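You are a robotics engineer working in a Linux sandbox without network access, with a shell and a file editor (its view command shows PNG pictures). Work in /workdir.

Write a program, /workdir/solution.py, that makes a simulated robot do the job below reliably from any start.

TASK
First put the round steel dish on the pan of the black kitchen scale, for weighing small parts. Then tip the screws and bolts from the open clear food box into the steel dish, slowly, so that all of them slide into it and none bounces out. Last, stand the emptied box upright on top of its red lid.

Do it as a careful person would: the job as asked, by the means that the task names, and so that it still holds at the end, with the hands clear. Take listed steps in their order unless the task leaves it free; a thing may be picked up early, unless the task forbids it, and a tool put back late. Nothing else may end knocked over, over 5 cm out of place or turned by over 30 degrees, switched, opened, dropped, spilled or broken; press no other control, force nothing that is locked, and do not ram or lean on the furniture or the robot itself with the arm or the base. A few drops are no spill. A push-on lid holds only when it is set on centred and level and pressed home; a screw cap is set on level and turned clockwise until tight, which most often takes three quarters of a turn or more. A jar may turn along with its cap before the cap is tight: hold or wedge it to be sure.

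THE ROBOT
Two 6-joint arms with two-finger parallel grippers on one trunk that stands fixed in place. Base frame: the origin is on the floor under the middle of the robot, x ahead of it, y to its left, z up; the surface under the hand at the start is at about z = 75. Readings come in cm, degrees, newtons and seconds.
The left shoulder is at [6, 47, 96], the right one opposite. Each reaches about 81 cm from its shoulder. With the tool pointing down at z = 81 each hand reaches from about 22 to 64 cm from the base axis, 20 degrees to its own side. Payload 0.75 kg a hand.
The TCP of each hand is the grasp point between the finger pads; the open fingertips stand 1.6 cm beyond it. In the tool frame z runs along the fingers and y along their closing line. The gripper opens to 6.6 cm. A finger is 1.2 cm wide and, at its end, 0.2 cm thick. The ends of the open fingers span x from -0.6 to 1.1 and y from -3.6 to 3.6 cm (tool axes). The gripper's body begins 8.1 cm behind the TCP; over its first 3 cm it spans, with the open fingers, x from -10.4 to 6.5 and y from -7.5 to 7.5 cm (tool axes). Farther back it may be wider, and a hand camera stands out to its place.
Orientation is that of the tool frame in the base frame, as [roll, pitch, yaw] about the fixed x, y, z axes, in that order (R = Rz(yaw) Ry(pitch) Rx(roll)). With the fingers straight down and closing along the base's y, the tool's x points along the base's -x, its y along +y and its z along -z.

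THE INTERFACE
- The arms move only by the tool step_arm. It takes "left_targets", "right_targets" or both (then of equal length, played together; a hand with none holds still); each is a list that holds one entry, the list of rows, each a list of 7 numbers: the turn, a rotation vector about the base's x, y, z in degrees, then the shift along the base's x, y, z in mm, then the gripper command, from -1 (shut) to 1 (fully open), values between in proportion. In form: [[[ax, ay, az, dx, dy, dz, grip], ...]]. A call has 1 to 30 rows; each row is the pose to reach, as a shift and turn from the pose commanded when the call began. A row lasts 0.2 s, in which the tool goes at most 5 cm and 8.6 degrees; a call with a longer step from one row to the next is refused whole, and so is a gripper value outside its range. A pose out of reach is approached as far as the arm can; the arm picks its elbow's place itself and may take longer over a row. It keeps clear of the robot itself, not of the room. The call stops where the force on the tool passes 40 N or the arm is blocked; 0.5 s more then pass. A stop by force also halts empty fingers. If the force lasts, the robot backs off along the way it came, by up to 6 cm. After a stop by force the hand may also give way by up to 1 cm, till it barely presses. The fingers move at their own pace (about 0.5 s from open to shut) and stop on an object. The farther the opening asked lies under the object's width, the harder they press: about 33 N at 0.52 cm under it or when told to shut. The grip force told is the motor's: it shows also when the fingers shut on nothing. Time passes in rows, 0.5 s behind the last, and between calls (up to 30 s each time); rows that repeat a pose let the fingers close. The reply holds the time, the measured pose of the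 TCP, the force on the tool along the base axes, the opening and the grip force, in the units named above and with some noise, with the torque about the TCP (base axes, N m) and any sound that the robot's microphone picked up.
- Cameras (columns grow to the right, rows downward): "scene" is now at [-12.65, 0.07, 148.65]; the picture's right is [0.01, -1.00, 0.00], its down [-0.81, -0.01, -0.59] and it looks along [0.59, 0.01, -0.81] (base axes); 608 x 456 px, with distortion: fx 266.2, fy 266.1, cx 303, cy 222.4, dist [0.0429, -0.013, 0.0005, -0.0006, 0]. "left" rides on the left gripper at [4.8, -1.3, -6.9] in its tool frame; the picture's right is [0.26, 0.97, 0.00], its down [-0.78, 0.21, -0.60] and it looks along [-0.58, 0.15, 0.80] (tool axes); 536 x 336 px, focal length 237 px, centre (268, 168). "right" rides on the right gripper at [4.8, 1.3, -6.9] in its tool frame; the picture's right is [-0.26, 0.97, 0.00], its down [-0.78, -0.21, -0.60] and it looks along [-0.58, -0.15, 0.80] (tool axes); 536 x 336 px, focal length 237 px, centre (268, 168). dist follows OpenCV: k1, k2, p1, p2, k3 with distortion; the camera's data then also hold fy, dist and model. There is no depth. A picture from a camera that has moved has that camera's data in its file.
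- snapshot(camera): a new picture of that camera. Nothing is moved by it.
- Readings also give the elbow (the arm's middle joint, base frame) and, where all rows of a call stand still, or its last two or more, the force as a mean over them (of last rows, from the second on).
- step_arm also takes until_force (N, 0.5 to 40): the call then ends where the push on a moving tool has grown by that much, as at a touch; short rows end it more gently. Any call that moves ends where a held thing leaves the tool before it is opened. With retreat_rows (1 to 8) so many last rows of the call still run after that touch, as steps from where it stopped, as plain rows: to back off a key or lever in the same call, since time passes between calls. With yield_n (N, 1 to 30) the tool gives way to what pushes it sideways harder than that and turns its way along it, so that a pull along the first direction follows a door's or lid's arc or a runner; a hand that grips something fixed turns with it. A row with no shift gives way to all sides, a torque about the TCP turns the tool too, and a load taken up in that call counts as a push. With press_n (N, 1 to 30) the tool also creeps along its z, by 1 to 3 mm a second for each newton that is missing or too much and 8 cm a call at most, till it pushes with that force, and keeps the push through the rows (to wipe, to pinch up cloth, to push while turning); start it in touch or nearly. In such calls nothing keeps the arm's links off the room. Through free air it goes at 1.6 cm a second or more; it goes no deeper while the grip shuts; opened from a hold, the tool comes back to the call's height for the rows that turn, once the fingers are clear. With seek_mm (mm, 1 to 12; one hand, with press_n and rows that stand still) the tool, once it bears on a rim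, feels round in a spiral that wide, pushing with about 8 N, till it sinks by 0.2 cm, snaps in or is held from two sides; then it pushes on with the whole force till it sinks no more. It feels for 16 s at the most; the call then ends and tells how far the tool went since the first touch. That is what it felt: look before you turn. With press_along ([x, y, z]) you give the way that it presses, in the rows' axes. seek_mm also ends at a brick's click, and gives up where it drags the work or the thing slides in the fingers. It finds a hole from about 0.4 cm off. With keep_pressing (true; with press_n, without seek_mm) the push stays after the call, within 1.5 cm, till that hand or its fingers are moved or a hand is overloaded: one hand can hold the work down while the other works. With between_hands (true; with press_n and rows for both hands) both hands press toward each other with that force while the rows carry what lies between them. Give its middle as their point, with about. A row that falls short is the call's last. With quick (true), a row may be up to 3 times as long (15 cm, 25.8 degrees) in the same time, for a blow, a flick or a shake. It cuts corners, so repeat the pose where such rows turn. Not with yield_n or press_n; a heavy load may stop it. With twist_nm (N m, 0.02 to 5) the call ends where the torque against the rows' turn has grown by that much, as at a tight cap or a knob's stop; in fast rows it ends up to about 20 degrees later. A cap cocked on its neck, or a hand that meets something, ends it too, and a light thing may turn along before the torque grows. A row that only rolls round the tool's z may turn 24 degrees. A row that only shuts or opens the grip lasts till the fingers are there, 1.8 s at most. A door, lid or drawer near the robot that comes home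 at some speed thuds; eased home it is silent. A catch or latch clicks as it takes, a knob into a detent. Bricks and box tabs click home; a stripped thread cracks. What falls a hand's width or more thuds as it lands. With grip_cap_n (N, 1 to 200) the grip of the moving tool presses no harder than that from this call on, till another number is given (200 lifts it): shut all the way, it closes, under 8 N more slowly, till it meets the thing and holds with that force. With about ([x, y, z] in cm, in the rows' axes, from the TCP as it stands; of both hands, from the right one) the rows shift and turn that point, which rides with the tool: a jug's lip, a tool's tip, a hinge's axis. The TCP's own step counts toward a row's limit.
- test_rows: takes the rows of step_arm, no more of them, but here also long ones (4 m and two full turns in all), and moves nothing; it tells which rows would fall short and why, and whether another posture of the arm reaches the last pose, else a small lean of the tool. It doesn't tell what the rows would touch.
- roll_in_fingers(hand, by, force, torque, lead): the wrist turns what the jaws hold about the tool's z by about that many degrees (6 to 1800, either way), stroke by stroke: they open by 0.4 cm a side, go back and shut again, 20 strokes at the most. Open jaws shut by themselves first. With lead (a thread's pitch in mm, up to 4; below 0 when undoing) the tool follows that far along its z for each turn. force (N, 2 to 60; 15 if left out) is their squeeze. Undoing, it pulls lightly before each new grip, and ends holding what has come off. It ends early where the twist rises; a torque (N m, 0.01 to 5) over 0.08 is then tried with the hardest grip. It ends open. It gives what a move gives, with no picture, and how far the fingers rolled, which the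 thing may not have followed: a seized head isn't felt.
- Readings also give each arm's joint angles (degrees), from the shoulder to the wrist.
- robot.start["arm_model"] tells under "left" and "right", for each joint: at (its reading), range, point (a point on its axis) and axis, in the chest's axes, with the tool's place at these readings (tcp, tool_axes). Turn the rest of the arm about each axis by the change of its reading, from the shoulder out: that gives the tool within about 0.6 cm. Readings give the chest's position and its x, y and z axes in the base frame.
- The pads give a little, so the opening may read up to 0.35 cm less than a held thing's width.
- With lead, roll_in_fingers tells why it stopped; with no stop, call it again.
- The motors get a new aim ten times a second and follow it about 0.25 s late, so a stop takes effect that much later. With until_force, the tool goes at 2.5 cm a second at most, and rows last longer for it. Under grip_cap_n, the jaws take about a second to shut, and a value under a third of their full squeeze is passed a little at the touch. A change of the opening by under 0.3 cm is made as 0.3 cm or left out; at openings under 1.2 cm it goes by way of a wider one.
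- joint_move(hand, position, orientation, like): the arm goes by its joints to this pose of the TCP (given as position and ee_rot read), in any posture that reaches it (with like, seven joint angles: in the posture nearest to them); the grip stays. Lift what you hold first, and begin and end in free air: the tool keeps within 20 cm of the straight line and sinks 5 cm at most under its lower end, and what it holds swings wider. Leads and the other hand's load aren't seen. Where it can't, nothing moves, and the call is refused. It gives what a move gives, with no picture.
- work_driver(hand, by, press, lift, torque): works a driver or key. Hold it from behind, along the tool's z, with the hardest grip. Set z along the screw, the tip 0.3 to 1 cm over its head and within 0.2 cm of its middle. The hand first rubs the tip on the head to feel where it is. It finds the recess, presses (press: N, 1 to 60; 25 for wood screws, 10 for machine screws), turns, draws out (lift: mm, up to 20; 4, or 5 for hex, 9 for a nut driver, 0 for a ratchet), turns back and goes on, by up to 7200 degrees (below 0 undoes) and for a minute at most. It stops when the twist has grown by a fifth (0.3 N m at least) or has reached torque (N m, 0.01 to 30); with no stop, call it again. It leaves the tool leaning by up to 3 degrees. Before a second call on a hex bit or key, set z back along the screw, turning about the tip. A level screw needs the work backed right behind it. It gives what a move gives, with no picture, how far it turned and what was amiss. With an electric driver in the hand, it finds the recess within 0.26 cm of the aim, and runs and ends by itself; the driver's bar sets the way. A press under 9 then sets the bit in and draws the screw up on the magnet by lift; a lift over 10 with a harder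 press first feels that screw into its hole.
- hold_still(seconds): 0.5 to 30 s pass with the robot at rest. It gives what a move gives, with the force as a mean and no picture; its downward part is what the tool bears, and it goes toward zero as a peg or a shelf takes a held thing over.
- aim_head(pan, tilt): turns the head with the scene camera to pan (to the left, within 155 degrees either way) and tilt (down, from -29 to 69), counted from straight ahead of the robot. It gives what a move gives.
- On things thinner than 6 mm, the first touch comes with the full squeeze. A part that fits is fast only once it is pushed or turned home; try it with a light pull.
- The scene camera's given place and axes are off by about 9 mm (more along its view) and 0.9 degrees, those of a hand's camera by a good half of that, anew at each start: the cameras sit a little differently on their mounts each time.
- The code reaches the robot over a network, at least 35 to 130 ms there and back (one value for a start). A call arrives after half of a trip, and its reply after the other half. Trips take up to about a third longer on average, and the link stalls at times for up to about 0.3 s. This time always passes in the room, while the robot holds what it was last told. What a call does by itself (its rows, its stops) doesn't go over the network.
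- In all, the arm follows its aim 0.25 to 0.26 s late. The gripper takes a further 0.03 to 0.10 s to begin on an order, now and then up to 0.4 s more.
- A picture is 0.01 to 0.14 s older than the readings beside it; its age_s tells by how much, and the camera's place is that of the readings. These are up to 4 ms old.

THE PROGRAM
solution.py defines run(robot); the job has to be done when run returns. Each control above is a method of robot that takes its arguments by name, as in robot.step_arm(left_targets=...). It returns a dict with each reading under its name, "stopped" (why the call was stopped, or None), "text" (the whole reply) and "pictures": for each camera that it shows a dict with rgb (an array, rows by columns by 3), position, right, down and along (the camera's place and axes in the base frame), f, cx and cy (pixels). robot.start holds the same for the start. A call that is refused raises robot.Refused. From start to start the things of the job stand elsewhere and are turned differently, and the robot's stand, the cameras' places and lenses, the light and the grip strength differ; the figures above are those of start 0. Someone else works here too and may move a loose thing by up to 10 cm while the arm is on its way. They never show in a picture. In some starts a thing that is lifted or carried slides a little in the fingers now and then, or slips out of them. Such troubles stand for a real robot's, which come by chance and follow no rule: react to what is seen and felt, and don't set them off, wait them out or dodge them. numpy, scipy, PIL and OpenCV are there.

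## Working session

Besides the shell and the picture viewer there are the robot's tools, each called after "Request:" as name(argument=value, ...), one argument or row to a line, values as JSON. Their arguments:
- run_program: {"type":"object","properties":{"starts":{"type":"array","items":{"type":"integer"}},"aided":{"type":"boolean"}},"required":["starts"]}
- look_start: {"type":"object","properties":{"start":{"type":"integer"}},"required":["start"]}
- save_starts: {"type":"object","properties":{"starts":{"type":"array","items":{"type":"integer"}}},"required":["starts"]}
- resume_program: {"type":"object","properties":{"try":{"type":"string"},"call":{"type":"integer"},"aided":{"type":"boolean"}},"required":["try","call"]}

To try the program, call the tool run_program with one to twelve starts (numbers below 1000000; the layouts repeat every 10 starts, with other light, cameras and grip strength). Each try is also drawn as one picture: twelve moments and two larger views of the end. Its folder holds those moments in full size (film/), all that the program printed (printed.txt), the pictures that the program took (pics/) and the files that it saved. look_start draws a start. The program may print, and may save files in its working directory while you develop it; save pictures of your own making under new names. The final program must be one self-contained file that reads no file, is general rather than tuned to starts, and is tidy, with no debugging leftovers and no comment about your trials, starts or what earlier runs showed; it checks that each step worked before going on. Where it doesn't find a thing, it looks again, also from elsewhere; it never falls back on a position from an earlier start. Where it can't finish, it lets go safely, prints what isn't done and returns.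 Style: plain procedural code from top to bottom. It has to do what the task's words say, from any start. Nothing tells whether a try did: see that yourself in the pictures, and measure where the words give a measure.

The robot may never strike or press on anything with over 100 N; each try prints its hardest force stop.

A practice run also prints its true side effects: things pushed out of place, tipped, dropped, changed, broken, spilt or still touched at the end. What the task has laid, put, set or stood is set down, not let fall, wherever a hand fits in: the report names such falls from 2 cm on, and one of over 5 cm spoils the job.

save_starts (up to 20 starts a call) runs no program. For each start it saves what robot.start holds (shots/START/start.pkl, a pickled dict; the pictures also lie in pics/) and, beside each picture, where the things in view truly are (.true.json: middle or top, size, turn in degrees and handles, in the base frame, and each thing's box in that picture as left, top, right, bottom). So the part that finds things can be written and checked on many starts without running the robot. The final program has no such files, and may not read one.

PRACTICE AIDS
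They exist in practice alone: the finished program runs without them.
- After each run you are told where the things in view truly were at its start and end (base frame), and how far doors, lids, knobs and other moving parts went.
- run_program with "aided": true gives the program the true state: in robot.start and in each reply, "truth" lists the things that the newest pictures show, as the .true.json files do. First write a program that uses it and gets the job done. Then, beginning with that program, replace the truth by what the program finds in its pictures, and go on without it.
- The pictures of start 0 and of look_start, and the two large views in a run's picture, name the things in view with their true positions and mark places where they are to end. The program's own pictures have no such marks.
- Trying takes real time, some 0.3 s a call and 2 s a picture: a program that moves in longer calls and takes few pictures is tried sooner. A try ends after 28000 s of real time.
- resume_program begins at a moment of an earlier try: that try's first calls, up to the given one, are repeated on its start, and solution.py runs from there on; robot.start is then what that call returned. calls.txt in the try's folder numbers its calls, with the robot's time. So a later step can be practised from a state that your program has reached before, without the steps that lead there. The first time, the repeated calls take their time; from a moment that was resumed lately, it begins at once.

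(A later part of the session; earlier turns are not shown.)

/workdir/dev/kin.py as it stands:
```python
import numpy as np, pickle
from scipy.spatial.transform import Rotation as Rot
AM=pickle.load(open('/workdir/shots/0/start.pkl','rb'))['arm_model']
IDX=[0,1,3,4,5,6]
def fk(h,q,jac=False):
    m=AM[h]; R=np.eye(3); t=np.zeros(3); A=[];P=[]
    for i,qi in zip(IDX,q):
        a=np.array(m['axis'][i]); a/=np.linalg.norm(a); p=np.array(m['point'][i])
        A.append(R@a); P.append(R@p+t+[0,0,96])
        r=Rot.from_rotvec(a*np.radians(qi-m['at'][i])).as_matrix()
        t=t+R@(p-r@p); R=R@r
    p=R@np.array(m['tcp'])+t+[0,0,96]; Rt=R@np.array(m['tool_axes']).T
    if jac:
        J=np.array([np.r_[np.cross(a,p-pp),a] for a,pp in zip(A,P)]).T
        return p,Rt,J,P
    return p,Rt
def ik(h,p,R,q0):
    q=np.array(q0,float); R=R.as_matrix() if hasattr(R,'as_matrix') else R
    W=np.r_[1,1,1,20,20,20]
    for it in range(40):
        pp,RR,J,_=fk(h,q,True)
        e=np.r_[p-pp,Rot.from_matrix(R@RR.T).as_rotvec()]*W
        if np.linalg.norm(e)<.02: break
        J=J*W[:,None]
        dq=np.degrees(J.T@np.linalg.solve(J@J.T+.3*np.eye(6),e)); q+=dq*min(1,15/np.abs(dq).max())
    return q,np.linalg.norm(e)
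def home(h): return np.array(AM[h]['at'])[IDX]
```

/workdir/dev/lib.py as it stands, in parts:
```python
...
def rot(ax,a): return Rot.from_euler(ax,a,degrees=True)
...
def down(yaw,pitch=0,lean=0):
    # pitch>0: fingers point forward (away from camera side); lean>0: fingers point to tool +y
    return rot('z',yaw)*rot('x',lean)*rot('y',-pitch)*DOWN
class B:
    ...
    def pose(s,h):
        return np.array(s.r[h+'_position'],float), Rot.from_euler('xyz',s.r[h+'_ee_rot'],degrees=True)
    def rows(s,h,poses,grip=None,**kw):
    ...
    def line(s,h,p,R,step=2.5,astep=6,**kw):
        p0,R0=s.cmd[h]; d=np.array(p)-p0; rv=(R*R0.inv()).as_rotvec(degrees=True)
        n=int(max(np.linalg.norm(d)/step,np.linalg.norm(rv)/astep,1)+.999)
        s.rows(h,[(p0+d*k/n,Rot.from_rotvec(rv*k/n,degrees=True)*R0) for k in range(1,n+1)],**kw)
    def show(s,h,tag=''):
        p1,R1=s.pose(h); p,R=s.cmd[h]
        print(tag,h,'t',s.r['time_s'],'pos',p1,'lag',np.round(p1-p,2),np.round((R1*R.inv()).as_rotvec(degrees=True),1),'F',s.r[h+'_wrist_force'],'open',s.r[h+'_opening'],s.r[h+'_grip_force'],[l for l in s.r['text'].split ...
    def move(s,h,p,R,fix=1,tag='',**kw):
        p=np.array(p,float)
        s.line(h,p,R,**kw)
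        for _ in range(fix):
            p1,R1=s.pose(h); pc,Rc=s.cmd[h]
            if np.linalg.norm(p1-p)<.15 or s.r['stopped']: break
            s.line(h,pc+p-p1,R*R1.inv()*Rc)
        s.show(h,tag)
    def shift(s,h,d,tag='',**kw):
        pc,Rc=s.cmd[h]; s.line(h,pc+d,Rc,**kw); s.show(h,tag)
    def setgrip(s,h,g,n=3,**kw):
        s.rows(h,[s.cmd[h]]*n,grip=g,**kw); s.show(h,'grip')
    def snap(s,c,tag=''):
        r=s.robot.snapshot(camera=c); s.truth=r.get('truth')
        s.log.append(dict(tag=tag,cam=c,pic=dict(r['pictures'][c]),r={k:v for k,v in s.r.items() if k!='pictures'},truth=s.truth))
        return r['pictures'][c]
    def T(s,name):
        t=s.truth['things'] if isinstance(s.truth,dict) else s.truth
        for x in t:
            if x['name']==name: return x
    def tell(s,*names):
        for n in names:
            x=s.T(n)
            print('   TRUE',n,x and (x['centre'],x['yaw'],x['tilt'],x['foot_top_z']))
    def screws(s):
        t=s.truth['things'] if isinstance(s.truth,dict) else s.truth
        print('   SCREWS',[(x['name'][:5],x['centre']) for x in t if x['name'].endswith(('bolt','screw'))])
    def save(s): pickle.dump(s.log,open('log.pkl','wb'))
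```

```bash
cd /workdir; cat > dev/plan2.py <<'EOF'
import sys; sys.path.insert(0,'/workdir/dev')
from kin import *; from lib import rot,down
np.set_printoptions(precision=0,suppress=True,linewidth=200)
SH=np.array([6,47,96.])
def wr(p,R): return np.linalg.norm(p-20*R.as_matrix()[:,2]-SH)
def grasp(s,xg,pitch):
    return np.array([xg,s*4.1,5.0]),rot('x',-s*10)*down(0,pitch)
BODY=np.array([[x,y,z] for x,y in[(-10.4,2.5),(-10.4,-2.5),(6.5,-3),(6.5,1),(2.5,7.5),(2.5,-7.5),(-2.5,7.5),(-2.5,-7.5)] for z in(-7,-13)])
def pour(G,ce,cs,beta,yaw,dish):
    u=np.array([ce*np.cos(np.radians(beta)),cs*np.sin(np.radians(beta)),0])
    lip=np.array([ce*5.6,cs*2.0,6.1])+2.5*u; heel=np.array([ce*5,cs*1.6,0])+1.7*u
    q=home('left'); 
    for s in np.linspace(0,1,4):
        q,_=ik('left',np.array([40,15,95.]),rot('z',yaw*s)*down(0),q)
    out=[]
    for th in range(0,121,12):
        Rb=rot('z',yaw)*Rot.from_rotvec(np.cross([0,0,1],u)*th,degrees=True)
        a,b=Rb.apply([lip,heel]); pb=np.array([*dish,79.3])-np.r_[(a+b)[:2]/2,min(a[2],b[2])]
        if th<55: pb+=np.array([-6,10,4])
        p,R=Rb.apply(G[0])+pb,Rb*G[1]; q,err=ik('left',p,R,q)
        body=p+R.apply(BODY); near=np.linalg.norm(body[:,:2]-dish,axis=1)<10
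        out.append([th,wr(p,R),*q,(body[:,2]-75-6*near).min(),*(p-20*R.as_matrix()[:,2])])
    return np.array(out)
if __name__=='__main__':
  for s in (1,-1):
    for pitch in (0,25):
      for ce in (1,-1):
        G=grasp(s,-2.5 if ce>0 else 2.5,pitch)
        for beta in (45,):
          for yaw in range(-135,136,15):
            o=pour(G,ce,-s,beta,yaw,np.array([41.8,-1])); m=o[:,0]>55
            if o[m,1].max()<59 and np.abs(o[:,6]).min()>15 and np.abs(o[:,[5,7]]).max()<165 and o[:,6].max()<122:
                print('s',s,'pitch',pitch,'end',ce,'yaw',yaw,'reach',o[m,1].max().round(1),'j6',o[:,6].min().round(),o[:,6].max().round(),'j5',o[[0,-1],5],'j7',o[[0,-1],7],'clear',o[:,8].min().round(1),'wrist end',o[-1,9:])
EOF
python3 dev/plan2.py
```

```text
s 1 pitch 0 end 1 yaw -135 reach 55.2 j6 61.0 104.0 j5 [  -1. -109.] j7 [-94.   3.] clear 2.6 wrist end [16. -2. 83.]
s 1 pitch 0 end 1 yaw -120 reach 58.3 j6 72.0 110.0 j5 [   2. -106.] j7 [-81. -18.] clear 2.6 wrist end [17. -9. 83.]
s 1 pitch 0 end -1 yaw -75 reach 49.4 j6 18.0 102.0 j5 [   9. -152.] j7 [-28. 122.] clear 4.0 wrist end [20. 13. 83.]
s 1 pitch 0 end -1 yaw -60 reach 51.0 j6 33.0 100.0 j5 [  10. -133.] j7 [-16. 110.] clear 4.0 wrist end [17.  7. 83.]
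s 1 pitch 0 end -1 yaw -45 reach 53.3 j6 44.0 96.0 j5 [  10. -119.] j7 [-6. 95.] clear 4.0 wrist end [16.  0. 83.]
s 1 pitch 0 end -1 yaw -30 reach 56.2 j6 56.0 100.0 j5 [  10. -111.] j7 [ 6. 76.] clear 4.0 wrist end [17. -7. 83.]
s 1 pitch 25 end 1 yaw -135 reach 52.8 j6 42.0 110.0 j5 [  24. -111.] j7 [-94.   9.] clear 5.3 wrist end [15.  4. 89.]
s 1 pitch 25 end 1 yaw -120 reach 53.9 j6 52.0 89.0 j5 [ 25. -97.] j7 [-90.  -5.] clear 5.3 wrist end [14. -3. 89.]
s 1 pitch 25 end 1 yaw -105 reach 58.4 j6 59.0 101.0 j5 [ 28. -91.] j7 [-84. -24.] clear 5.3 wrist end [ 16. -10.  89.]
s 1 pitch 25 end -1 yaw -45 reach 47.0 j6 17.0 104.0 j5 [  17. -149.] j7 [-13. 101.] clear -0.7 wrist end [21.  6. 79.]
s 1 pitch 25 end -1 yaw -30 reach 51.8 j6 27.0 102.0 j5 [   8. -137.] j7 [ 6. 87.] clear -0.7 wrist end [20.  0. 79.]
s 1 pitch 25 end -1 yaw -15 reach 57.2 j6 33.0 101.0 j5 [  -4. -129.] j7 [30. 68.] clear -0.7 wrist end [20. -6. 79.]
s -1 pitch 0 end 1 yaw 15 reach 57.9 j6 73.0 110.0 j5 [ -2. 105.] j7 [80. 15.] clear 2.6 wrist end [56. 21. 83.]
s -1 pitch 0 end 1 yaw 30 reach 54.9 j6 62.0 103.0 j5 [  0. 110.] j7 [92. -5.] clear 2.6 wrist end [50. 24. 83.]
s -1 pitch 0 end 1 yaw 45 reach 52.3 j6 49.0 107.0 j5 [  3. 121.] j7 [105. -20.] clear 2.6 wrist end [43. 25. 83.]
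s -1 pitch 0 end 1 yaw 60 reach 50.3 j6 33.0 106.0 j5 [  4. 138.] j7 [117. -33.] clear 2.6 wrist end [36. 24. 83.]
s -1 pitch 0 end 1 yaw 75 reach 49.1 j6 18.0 104.0 j5 [  6. 160.] j7 [129. -43.] clear 2.6 wrist end [30. 22. 83.]
s -1 pitch 0 end -1 yaw -75 reach 55.7 j6 57.0 100.0 j5 [-10. 111.] j7 [ -7. -78.] clear 4.0 wrist end [54. 22. 83.]
s -1 pitch 0 end -1 yaw -60 reach 53.0 j6 45.0 95.0 j5 [-10. 120.] j7 [  5. -96.] clear 4.0 wrist end [47. 24. 83.]
s -1 pitch 0 end -1 yaw -45 reach 50.8 j6 45.0 117.0 j5 [-10.  95.] j7 [ 14. -25.] clear 4.0 wrist end [41. 25. 83.]
s -1 pitch 0 end -1 yaw -30 reach 49.3 j6 17.0 101.0 j5 [ -9. 155.] j7 [  27. -123.] clear 4.0 wrist end [34. 24. 83.]
s -1 pitch 0 end -1 yaw 60 reach 58.3 j6 72.0 110.0 j5 [   2. -106.] j7 [ 99. 162.] clear 4.0 wrist end [17. -9. 83.]
s -1 pitch 25 end 1 yaw 0 reach 57.7 j6 59.0 99.0 j5 [-28.  91.] j7 [83. 21.] clear 5.3 wrist end [57. 22. 89.]
s -1 pitch 25 end 1 yaw 15 reach 53.8 j6 53.0 88.0 j5 [-25.  99.] j7 [90.  4.] clear 5.3 wrist end [51. 25. 89.]
s -1 pitch 25 end 1 yaw 30 reach 52.8 j6 40.0 106.0 j5 [-24. 113.] j7 [ 94. -11.] clear 5.3 wrist end [44. 27. 89.]
s -1 pitch 25 end 1 yaw 45 reach 52.4 j6 25.0 110.0 j5 [-20. 134.] j7 [106. -25.] clear 5.3 wrist end [37. 26. 89.]
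s -1 pitch 25 end -1 yaw -90 reach 56.6 j6 33.0 101.0 j5 [  5. 130.] j7 [-32. -71.] clear -0.7 wrist end [52. 19. 79.]
s -1 pitch 25 end -1 yaw -75 reach 51.3 j6 28.0 102.0 j5 [ -7. 138.] j7 [ -8. -89.] clear -0.7 wrist end [46. 21. 79.]
s -1 pitch 25 end -1 yaw -60 reach 46.8 j6 18.0 104.0 j5 [-16. 150.] j7 [  12. -103.] clear -0.7 wrist end [41. 21. 79.]
```

```bash
cd /workdir; cat > solution.py <<'EOF'
import sys,os; sys.path.insert(0,'/workdir/dev')
from lib import *
def run(robot):
    b=B(robot); old=sys.stdout; sys.stdout=open('log.txt','w')
    try: go(b)
    finally: b.save(); sys.stdout.close(); sys.stdout=old
D='steel parts dish'; X='food box'
def C(b,n): return np.array(b.T(n)['centre'])
def go(b):
    b.move('left',[25,40,105],down(0),fix=0)
    b.move('right',[25,-40,105],down(0),fix=0)
    b.robot.aim_head(pan=0,tilt=42); b.snap('scene','survey')
    for k in range(3):
        for j in range(3):
            c=C(b,D); R=down(0,0,23)
            g=np.array([c[0],c[1]-6.8,78.7]); z=R.as_matrix()[:,2]
            b.move('right',g-z*11+[-5,4,0],R,grip=1); b.snap('right','dishlook'); b.snap('scene','dishlook')
            b.move('right',g-z*5,R,grip=1); b.snap('right','dishnear');b.snap('scene','dishnear')
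            if np.linalg.norm(C(b,D)-c)<.5: break
            print('MOVED dish')
        b.move('right',g,R,step=1,grip=.3); b.tell(D)
        b.setgrip('right',-1,4); b.tell(D)
        b.shift('right',[0,0,6.3],step=1); b.snap('right','dishup'); b.snap('scene','dishup'); b.tell(D)
        pan=np.array(b.T('kitchen scale pan')['top'])
        if b.r['right_opening']>.1:
            c2=C(b,D); p,_=b.pose('right')
            b.move('right',p+[pan[0]-c2[0],pan[1]-c2[1],0],R); b.tell(D)
        if b.r['right_opening']>.1: break
        print('LOST dish'); b.shift('right',[0,0,8],grip=0.3)
    b.snap('scene','dishover')
    pan=np.array(b.T('kitchen scale pan')['top']); c2=C(b,D)
    b.shift('right',[pan[0]-c2[0],pan[1]-c2[1],-2.2]); b.tell(D)
    b.shift('right',[0,0,-5],step=.2,until_force=5); b.tell(D); b.snap('scene','dishdown')
    b.setgrip('right',-.3,4); b.tell(D)
    b.shift('right',-z*8); b.tell(D)
    dish=C(b,D)
    b.move('right',dish+[4,-16,12],down(112,18),fix=0,grip=1); b.snap('right','watch'); b.snap('scene','watch')
    yaw=15
    for k in range(3):
        for j in range(3):
            c=C(b,X); Rb=rot('z',b.T(X)['yaw'])
            G=(np.array([-2.5,-4.0,4.8]),rot('x',10)*down(0,25))
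            pb=np.array([c[0],c[1],75.]); R=Rb*G[1]; g=pb+Rb.apply(G[0]); z=R.as_matrix()[:,2]
            b.move('left',g+R.apply([4,3,-11]),R,grip=1); b.snap('left','boxlook'); b.snap('scene','boxlook')
            b.move('left',g-z*5,R); b.snap('left','boxnear'); b.snap('scene','boxnear')
            if np.linalg.norm(C(b,X)-c)<.5: break
            print('MOVED box')
        b.move('left',g,R,step=1,grip=.3); b.tell(X)
        b.setgrip('left',-1,4); b.snap('left','boxshut'); b.snap('scene','boxshut'); b.tell(X)
        p,Rr=b.pose('left'); c=C(b,X); Rb=rot('z',b.T(X)['yaw']); pb=c-[0,0,3.05]
        G=(Rb.inv().apply(p-pb),Rb.inv()*Rr)
        def inhand():
            p,Rr=b.pose('left'); print('   INHAND',Rr.inv().apply(C(b,X)-p).round(1), 'worlderr',(C(b,X)-(p+(Rr*G[1].inv()).apply([0,0,3.05]-G[0]))).round(1))
        inhand()
        b.shift('left',[0,0,9],step=1); b.tell(X); inhand(); b.snap('left','boxup'); b.snap('scene','boxup')
        if b.r['left_opening']>.1: break
        print('LOST box'); b.shift('left',[0,0,3],grip=0.3); b.screws()
    dish=C(b,D)
    u=np.array([1,1,0])/2**.5
    lip=np.array([5.6,2.0,6.1])+2.5*u; heel=np.array([5,1.6,0])+1.7*u
    def at(th,up=0):
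        Rb=rot('z',yaw)*Rot.from_rotvec(np.cross([0,0,1],u)*th,degrees=True)
        a,h=Rb.apply([lip,heel]); pb=np.array([*dish[:2],79.4+up])-np.r_[(a+h)[:2]/2,min(a[2],h[2])]
        pb+=max(0,55-th)/55*np.array([-2,22,0])
        return Rb.apply(G[0])+pb,Rb*G[1],pb+Rb.apply([0,0,3.05])
    b.move('left',*at(5,5.5)[:2],fix=0,step=1.5,astep=3); b.tell(X); inhand()
    b.rows('left',[at(t,5.5)[:2] for t in np.arange(7,62,2)]); b.show('left'); b.snap('right','pour61high'); b.snap('scene','pour61high'); b.snap('left','pour61high'); b.tell(X); inhand()
    dish=C(b,D)
    bias=at(61,5.5)[2]-C(b,X)
    for up in (3,1.5,0.5):
        b.line('left',at(61,up)[0]+bias,at(61)[1],step=.5); err=at(61,up)[2]-C(b,X); bias+=err; print('down',up,err.round(1))
    b.snap('right','pour61')
    for t0 in range(61,120,4):
        b.rows('left',[(at(t)[0]+bias,at(t)[1]) for t in np.arange(t0+1,t0+4.1,1)])
        err=at(t0+4)[2]-C(b,X); bias+=err*.7
        if t0 in(73,85,97,117): b.snap('right','pour%d'%(t0+4))
        if t0 in(85,117): b.snap('scene','pour%d'%(t0+4)); b.snap('left','pour%d'%(t0+4))
        print(t0+4,b.T(X)['tilt'],'err',err.round(1),b.r['left_opening'],b.T(D)['tilt'],end=''); b.screws()
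    inhand()
    b.shift('left',[0,0,7])
    b.rows('left',[(at(t,6)[0]+bias,at(t)[1]) for t in np.arange(116,4,-4)]); b.show('left'); inhand()
    b.snap('right','poured'); b.screws(); b.snap('scene','poured')
    lid=C(b,'lid'); Rb=rot('z',-90); pb=np.array([lid[0],lid[1],81])
    b.move('left',Rb.apply(G[0])+pb,Rb*G[1]); b.tell(X,'lid'); print(b.r['left_joint angles']); inhand()
    b.move('right',dish+[6,-5,14],down(72,25),fix=0,grip=1)
    for c in ('right','left','scene'): b.snap(c,'lidover')
    d=C(b,'lid')-C(b,X); d[2]=-3
    b.shift('left',d); b.tell(X)
    d=C(b,'lid')-C(b,X); d[2]=-.5
    b.shift('left',d); b.tell(X)
    b.shift('left',[0,0,-4],step=.2,until_force=5); b.tell(X,'lid')
    for c in ('right','left','scene'): b.snap(c,'liddown')
    b.setgrip('left',-.3,4); b.tell(X,'lid')
    b.shift('left',b.pose('left')[1].apply([0,0,-7])); b.shift('left',b.pose('left')[1].apply([4,3,-5]),grip=1); b.tell(X,'lid',D)
    for c in ('right','left','scene'): b.snap(c,'end')
EOF
```

```text
(no output)
```

Request:
run_program(
  starts=[7,8,9,11],
  aided=true,
)

```text
start 7: the program ran to its end; ended at 102 s after 99 calls; force stops 0; side effects: none; picture: runs/006_start7/film.png
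truly, at the start (base frame, cm): steel parts dish middle [38.0, -27.2, 77.1], turned -119.0 degrees; kitchen scale pan top [41.8, -1.0, 76.8], turned -90.0 degrees; food box middle [38.0, 18.0, 78.0], turned 0.0 degrees; steel bolt middle [38.3, 19.2, 75.6], turned -90.0 degrees; nylon wing screw middle [41.0, 18.0, 75.7], turned -90.0 degrees; nylon wing screw middle [32.6, 17.1, 75.7], turned -90.0 degrees; lid middle [57.0, 19.9, 76.3], turned -90.0 degrees; kitchen scale tare button middle [31.4, -6.5, 76.9], slid to -0.0 (shut 0.0, open 0.2); kitchen scale middle [40.0, -1.0, 75.9], turned -90.0 degrees; pliers middle [55.8, -21.7, 75.8], turned -118.0 degrees
truly, at the end (base frame, cm): steel parts dish middle [41.9, -0.7, 78.9], turned -123.0 degrees; kitchen scale pan top [41.8, -1.0, 76.8], turned -90.0 degrees; food box middle [57.0, 19.7, 80.1], turned -92.0 degrees; steel bolt middle [43.1, 3.3, 78.8], turned 9.0 degrees; brass bolt middle [43.4, 3.7, 78.4], turned 84.0 degrees; nylon wing screw middle [42.3, 3.0, 78.5], turned -118.0 degrees; nylon wing screw middle [46.0, 1.5, 78.5], turned 126.0 degrees; lid middle [57.0, 19.9, 76.3], turned -90.0 degrees; kitchen scale middle [40.0, -1.0, 75.9], turned -90.0 degrees; kitchen scale tare button middle [31.4, -6.5, 76.9], slid to -0.0 (shut 0.0, open 0.2); pliers middle [55.8, -21.7, 75.8], turned -118.0 degrees; cross screwdriver middle [65.6, 55.6, 75.7], turned 120.0 degrees; servo tester knob middle [73.0, -19.2, 78.6], turned to -120.0 degrees (shut -120.0, open 120.0); servo tester middle [75.0, -16.5, 77.4], turned -74.0 degrees; zip bag middle [65.6, 59.4, 75.7]; compartment box lid middle [75.0, 56.8, 78.0], turned to 181.0 degrees (shut 0.0, open 181.0)
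truly, parts that move: kitchen scale tare button slides from 0 (shut) to 2 (open) mm: -0 at the start, -0 to -0 on the way, -0 at the end; servo tester knob turns from -120 (shut) to 120 (open) degrees: -120 at the start, -120 to -120 on the way, -120 at the end; servo tester power button slides from 0 (shut) to 2 (open) mm: -0 at the start, -0 to -0 on the way, -0 at the end; servo arm turns from -60 (shut) to 60 (open) degrees: -60 at the start, -60 to -60 on the way, -60 at the end; compartment box lid turns from 0 (shut) to 181 (open) degrees: 181 at the start, 181 to 181 on the way, 181 at the end

start 8: the program ran to its end; ended at 102 s after 99 calls; force stops 0; side effects: none; picture: runs/006_start8/film.png
truly, at the start (base frame, cm): steel parts dish middle [29.0, -30.3, 77.1], turned -134.0 degrees; kitchen scale pan top [36.8, 4.0, 76.8], turned -90.0 degrees; food box middle [33.0, 23.0, 78.0], turned 0.0 degrees; steel bolt middle [33.3, 24.2, 75.6], turned -90.0 degrees; brass bolt middle [30.2, 24.2, 75.6], turned -90.0 degrees; nylon wing screw middle [36.0, 23.0, 75.7], turned -90.0 degrees; nylon wing screw middle [27.6, 22.1, 75.7], turned -90.0 degrees; lid middle [52.0, 24.9, 76.3], turned -90.0 degrees; kitchen scale tare button middle [26.4, -1.5, 76.9], slid to -0.0 (shut 0.0, open 0.2); kitchen scale middle [35.0, 4.0, 75.9], turned -90.0 degrees; pliers middle [50.8, -16.7, 75.8], turned -118.0 degrees; foam repair panel middle [50.0, -38.5, 75.8], turned -76.0 degrees; servo tester power button middle [67.2, -9.1, 77.8], slid to -0.0 (shut 0.0, open 0.2); servo tester knob middle [68.1, -14.1, 78.6], turned to -120.0 degrees (shut -120.0, open 120.0)
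truly, at the end (base frame, cm): steel parts dish middle [37.0, 4.4, 78.9], turned -131.0 degrees; kitchen scale pan top [36.8, 4.0, 76.8], turned -90.0 degrees; food box middle [52.1, 24.7, 80.0], turned -90.0 degrees; steel bolt middle [38.4, 8.0, 78.5], turned -137.0 degrees; brass bolt middle [42.6, 4.2, 78.5], turned 163.0 degrees; nylon wing screw middle [40.7, 6.9, 78.5], turned -131.0 degrees; lid middle [52.0, 24.9, 76.3], turned -90.0 degrees; kitchen scale middle [35.0, 4.0, 75.9], turned -90.0 degrees; kitchen scale tare button middle [26.4, -1.5, 76.9], slid to -0.0 (shut 0.0, open 0.2); pliers middle [50.8, -16.7, 75.8], turned -118.0 degrees; cross screwdriver middle [60.5, 60.6, 75.7], turned 120.0 degrees; servo tester knob middle [68.1, -14.1, 78.6], turned to -120.0 degrees (shut -120.0, open 120.0); servo tester middle [70.0, -11.5, 77.4], turned -74.0 degrees; zip bag middle [60.6, 64.5, 75.7]; compartment box lid middle [70.0, 61.8, 78.0], turned to 181.0 degrees (shut 0.0, open 181.0); servo lead hank middle [78.9, 54.9, 76.4], turned -107.0 degrees
truly, parts that move: kitchen scale tare button slides from 0 (shut) to 2 (open) mm: -0 at the start, -0 to -0 on the way, -0 at the end; servo tester power button slides from 0 (shut) to 2 (open) mm: -0 at the start, -0 to -0 on the way, -0 at the end; servo tester knob turns from -120 (shut) to 120 (open) degrees: -120 at the start, -120 to -120 on the way, -120 at the end; servo arm turns from -60 (shut) to 60 (open) degrees: -60 at the start, -60 to -60 on the way, -60 at the end; compartment box lid turns from 0 (shut) to 181 (open) degrees: 181 at the start, 181 to 181 on the way, 181 at the end

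start 9: the program ran to its end; ended at 111 s after 107 calls; force stops 0; side effects: none; picture: runs/006_start9/film.png
truly, at the start (base frame, cm): steel parts dish middle [28.9, -25.9, 77.1], turned -179.0 degrees; kitchen scale pan top [36.8, -1.0, 76.8], turned -90.0 degrees; food box middle [33.0, 18.0, 78.0], turned 0.0 degrees; steel bolt middle [33.3, 19.2, 75.6], turned -90.0 degrees; brass bolt middle [30.2, 19.2, 75.6], turned -90.0 degrees; nylon wing screw middle [36.0, 18.0, 75.7], turned -90.0 degrees; lid middle [52.0, 19.9, 76.3], turned -90.0 degrees; kitchen scale middle [35.0, -1.0, 75.9], turned -90.0 degrees; kitchen scale tare button middle [26.4, -6.5, 76.9], slid to -0.0 (shut 0.0, open 0.2); pliers middle [50.8, -21.7, 75.8], turned -118.0 degrees
truly, at the end (base frame, cm): steel parts dish middle [37.0, -0.7, 78.9], turned -178.0 degrees; kitchen scale pan top [36.8, -1.0, 76.8], turned -90.0 degrees; food box middle [52.1, 19.7, 80.1], turned -90.0 degrees; steel bolt middle [39.0, 2.8, 79.0], turned 112.0 degrees; brass bolt middle [38.6, 3.4, 78.9], turned 19.0 degrees; nylon wing screw middle [39.9, 4.2, 78.5], turned 55.0 degrees; nylon wing screw middle [38.3, 3.0, 78.5], turned -30.0 degrees; lid middle [52.0, 19.9, 76.3], turned -90.0 degrees; kitchen scale middle [35.0, -1.0, 75.9], turned -90.0 degrees; kitchen scale tare button middle [26.4, -6.5, 76.9], slid to -0.0 (shut 0.0, open 0.2); pliers middle [50.8, -21.7, 75.8], turned -118.0 degrees; cross screwdriver middle [60.5, 55.6, 75.7], turned 120.0 degrees; servo tester knob middle [68.1, -19.1, 78.6], turned to -120.0 degrees (shut -120.0, open 120.0); servo tester middle [70.0, -16.5, 77.4], turned -74.0 degrees; zip bag middle [60.6, 59.5, 75.7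]; compartment box lid middle [70.0, 56.8, 78.0], turned to 181.0 degrees (shut 0.0, open 181.0)
truly, parts that move: kitchen scale tare button slides from 0 (shut) to 2 (open) mm: -0 at the start, -0 to -0 on the way, -0 at the end; servo tester knob turns from -120 (shut) to 120 (open) degrees: -120 at the start, -120 to -120 on the way, -120 at the end; servo tester power button slides from 0 (shut) to 2 (open) mm: -0 at the start, -0 to -0 on the way, -0 at the end; servo arm turns from -60 (shut) to 60 (open) degrees: -60 at the start, -60 to -60 on the way, -60 at the end; compartment box lid turns from 0 (shut) to 181 (open) degrees: 181 at the start, 181 to 181 on the way, 181 at the end

start 11: the program ran to its end; ended at 109 s after 99 calls; force stops 0; side effects: none; picture: runs/006_start11/film.png
truly, at the start (base frame, cm): steel parts dish middle [33.8, -27.7, 77.1], turned 20.0 degrees; kitchen scale pan top [41.8, -1.0, 76.8], turned -90.0 degrees; food box middle [38.0, 18.0, 78.0], turned 0.0 degrees; steel bolt middle [38.3, 19.2, 75.6], turned -90.0 degrees; brass bolt middle [35.2, 19.2, 75.6], turned -90.0 degrees; nylon wing screw middle [41.0, 18.0, 75.7], turned -90.0 degrees; nylon wing screw middle [32.6, 17.1, 75.7], turned -90.0 degrees; lid middle [57.0, 19.9, 76.3], turned -90.0 degrees; kitchen scale tare button middle [31.4, -6.5, 76.9], slid to -0.0 (shut 0.0, open 0.2); kitchen scale middle [40.0, -1.0, 75.9], turned -90.0 degrees; pliers middle [55.8, -21.7, 75.8], turned -118.0 degrees
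truly, at the end (base frame, cm): steel parts dish middle [42.1, -0.5, 78.9], turned 28.0 degrees; kitchen scale pan top [41.8, -1.0, 76.8], turned -90.0 degrees; food box middle [57.4, 19.4, 80.1], turned -91.0 degrees; steel bolt middle [42.8, 4.1, 78.8], turned 86.0 degrees; brass bolt middle [42.7, 4.2, 78.4], turned -159.0 degrees; nylon wing screw middle [41.0, 2.6, 78.5], turned -140.0 degrees; nylon wing screw middle [40.3, 4.7, 78.5], turned -64.0 degrees; lid middle [57.0, 19.9, 76.3], turned -90.0 degrees; kitchen scale middle [40.0, -1.0, 75.9], turned -90.0 degrees; kitchen scale tare button middle [31.4, -6.5, 76.9], slid to -0.0 (shut 0.0, open 0.2); pliers middle [55.8, -21.7, 75.8], turned -118.0 degrees; cross screwdriver middle [65.5, 55.6, 75.7], turned 120.0 degrees; servo tester knob middle [73.1, -19.1, 78.6], turned to -120.0 degrees (shut -120.0, open 120.0); servo tester middle [75.0, -16.5, 77.4], turned -74.0 degrees; zip bag middle [65.6, 59.5, 75.7]; compartment box lid middle [75.0, 56.8, 78.0], turned to 181.0 degrees (shut 0.0, open 181.0)
truly, parts that move: kitchen scale tare button slides from 0 (shut) to 2 (open) mm: -0 at the start, -0 to -0 on the way, -0 at the end; servo tester knob turns from -120 (shut) to 120 (open) degrees: -120 at the start, -120 to -120 on the way, -120 at the end; servo tester power button slides from 0 (shut) to 2 (open) mm: -0 at the start, -0 to -0 on the way, -0 at the end; compartment box lid turns from 0 (shut) to 181 (open) degrees: 181 at the start, 181 to 181 on the way, 181 at the end
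```

```bash
cd /workdir; for d in runs/006_*; do echo == $d; grep 'MOVED\|LOST\|reach' $d/log.txt | cut -c1-200; grep 'INHAND' $d/log.txt | sed 's/INHAND//; s/worlderr/w/' | tr -d '\n' | tr -s ' '; echo; grep '^grip' $d/log.txt | sed 's/.*open/open/' | tr '\n' ' '; echo; grep 'TRUE food' $d/log.txt | sed 's/.*box//' | sed 's/, \[[^]]*\])/)/' | tr -d '\n'; echo; grep ' err \[' $d/log.txt | awk '{printf "%s:%s%s%s%s%s ",$2,$4,$5,$6,$7,$8}' | sed 's/\][^ ]* /] /g'; echo; done
```

```text
== runs/006_start11
 [-0.9 5.4 3.1] w [0. 0. 0.] [-0.7 5. 3.2] w [-0.2 -0.4 -0.3] [-1. 4.9 3.1] w [ 0.1 -0.5 -0. ] [-2.1 3.1 1.2] w [ 2. -0.5 2.5] [-2.8 -0.2 0.5] w [5.8 1.3 2.6] [-1.1 5. 3.1] w [ 0.3 -0.4 0.1] [-1.4 4.9 1.2] w [-0.8 0.4 1.9]
open 0.23 32.7 [] open 2.36 0.1 [] open 0.27 33.1 [] open 2.36 0.1 [] 
 ([38.0, 18.0, 78.0], 0.0, 0) ([37.4, 20.1, 78.1], 6.0, 1) ([37.1, 20.0, 85.2], 5.0, 3) ([34.7, 14.4, 88.5], 13.0, 5) ([40.1, -2.6, 92.7], -5.0, 62) ([56.0, 20.3, 85.8], -92.0, 10) ([57.1, 20.1, 82.8], -92.0, 10) ([57.3, 20.0, 82.4], -92.0, 10) ([57.6, 19.9, 81.4], -92.0, 10) ([57.4, 19.4, 80.1], -91.0, 4) ([57.4, 19.4, 80.1], -91.0, 4)
66:[0.10.1-0.3] 70:[-0.4-0.1-0.1] 74:[-0.5-0.1-0.1] 78:[-0.3-0.1-0.] 82:[-0.4-0.-0.3] 86:[-0.4-0.2-0.4] 90:[-0.5-0.1-0.7] 94:[-0.5-0.2-0.3] 98:[-0.3-0.2-0.] 102:[-0.3-0.1-0.1] 105:[-0.3-0.30.2] 109:[-0.2-0.20.1] 113:[-0.2-0.30.2] 117:[0.1-0.30.3] 121:[-0.1-0.30.2] 
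== runs/006_start7
 [-1.6 3.4 2.9] w [0. 0. 0.] [-1.7 3.5 2.9] w [0.1 0.1 0. ] [-1.7 3.5 3. ] w [0. 0.1 0. ] [-1.4 4. 3.3] w [-0.5 0.2 -0.5] [-1.1 4.5 3.6] w [-1.3 -0.3 -0.3] [-1.6 3.5 3. ] w [-0. 0.1 -0. ] [-1.2 3.2 3.6] w [-0.1 0.1 -0.8]
open 0.33 33.0 [] open 2.33 0.0 [] open 0.31 33.1 [] open 2.31 0.0 [] 
 ([38.0, 18.0, 78.0], 0.0, 0) ([38.1, 18.0, 78.1], -1.0, 1) ([38.0, 18.4, 85.5], -2.0, 3) ([34.3, 14.8, 88.6], 14.0, 4) ([37.3, -2.2, 89.6], -3.0, 59) ([57.1, 19.9, 83.4], -92.0, 3) ([57.2, 19.8, 80.9], -92.0, 2) ([57.0, 19.9, 80.4], -92.0, 2) ([57.1, 19.8, 80.3], -92.0, 3) ([57.0, 19.7, 80.1], -92.0, 5) ([57.0, 19.7, 80.1], -92.0, 5)
64:[0.20.0.6] 68:[0.20.0.7] 72:[0.0.0.5] 76:[-0.0.1-0.1] 80:[0.2-0.-0.] 84:[-0.20.2-0.7] 88:[0.10.-0.6] 92:[0.10.1-0.2] 96:[0.10.1-0.1] 100:[0.2-0.10.2] 104:[0.2-0.10.1] 108:[0.0.-0.2] 112:[0.1-0.10.1] 116:[-0.0.1-0.1] 120:[0.10.10.] 
== runs/006_start8
 [-1.1 3.5 3.1] w [0. 0. 0.] [-1.2 3.4 3.2] w [ 0.1 -0.1 -0. ] [-1.1 3.4 3.2] w [ 0. -0. -0.1] [-1.5 3.4 3.2] w [ 0.4 -0. -0.1] [-1.9 3.5 3.1] w [ 0.5 -0.2 -0.6] [-1.1 3.4 3.2] w [-0. -0.1 -0. ] [-1.5 3.9 3. ] w [ 0.3 -0.3 0.4]
open 0.25 34.0 [] open 2.33 0.1 [] open 0.31 33.6 [] open 2.29 0.2 [] 
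 ([33.0, 23.0, 78.0], 0.0, 0) ([33.0, 22.9, 78.0], 1.0, 0) ([32.6, 23.6, 85.4], 1.0, 1) ([29.4, 20.0, 88.7], 14.0, 6) ([33.4, 2.8, 91.4], -3.0, 61) ([52.2, 24.6, 84.4], -91.0, 1) ([52.5, 24.7, 82.0], -91.0, 2) ([52.0, 24.9, 81.4], -91.0, 2) ([52.1, 24.9, 80.5], -91.0, 2) ([52.1, 24.7, 80.0], -90.0, 5) ([52.1, 24.7, 80.0], -90.0, 5)
65:[-0.0.10.1] 69:[-0.10.0.1] 73:[0.0.-0.] 77:[-0.-0.0.1] 81:[-0.-0.0.1] 85:[0.-0.0.1] 89:[-0.0.-0.1] 92:[0.-0.0.2] 96:[0.1-0.0.1] 100:[0.0.10.] 104:[0.20.0.2] 108:[0.2-0.10.2] 112:[0.10.0.1] 116:[0.10.0.] 120:[-0.0.10.] 
== runs/006_start9
MOVED dish
 [-2. 3.1 3. ] w [0. 0. 0.] [-2. 3.3 3.1] w [ 0.1 0.2 -0. ] [-1.9 3.3 3. ] w [-0.1 0.2 -0. ] [-1.5 3.7 3.5] w [-0.8 0.1 -0.5] [-1.3 4.5 3.7] w [-1.7 -0.1 -0.2] [-1.9 3.3 3. ] w [-0.1 0.2 -0. ] [-1.6 3.1 3.6] w [ 0.1 0.1 -0.7]
open 0.22 33.0 [] open 2.33 0.0 [] open 0.3 32.5 [] open 2.29 0.0 [] 
 ([33.0, 18.0, 78.0], 0.0, 0) ([33.4, 17.7, 78.2], -6.0, 2) ([33.4, 18.2, 85.7], -6.0, 4) ([29.4, 14.9, 88.9], 15.0, 3) ([32.2, -2.0, 89.7], -2.0, 58) ([52.3, 20.1, 83.6], -90.0, 3) ([52.2, 19.9, 81.0], -90.0, 3) ([52.0, 19.9, 80.4], -90.0, 3) ([52.1, 19.7, 80.1], -90.0, 4) ([52.1, 19.7, 80.1], -90.0, 4) ([52.1, 19.7, 80.1], -90.0, 4)
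63:[0.10.10.2] 67:[0.1-0.10.7] 71:[0.1-0.10.7] 75:[0.20.20.2] 79:[0.1-0.0.1] 83:[-0.10.1-0.3] 87:[0.10.1-0.8] 91:[0.-0.-0.5] 95:[0.1-0.-0.1] 99:[0.10.1-0.1] 103:[0.20.-0.] 107:[0.2-0.10.2] 111:[0.0.0.] 115:[0.10.-0.1] 120:[0.10.0.] 
```

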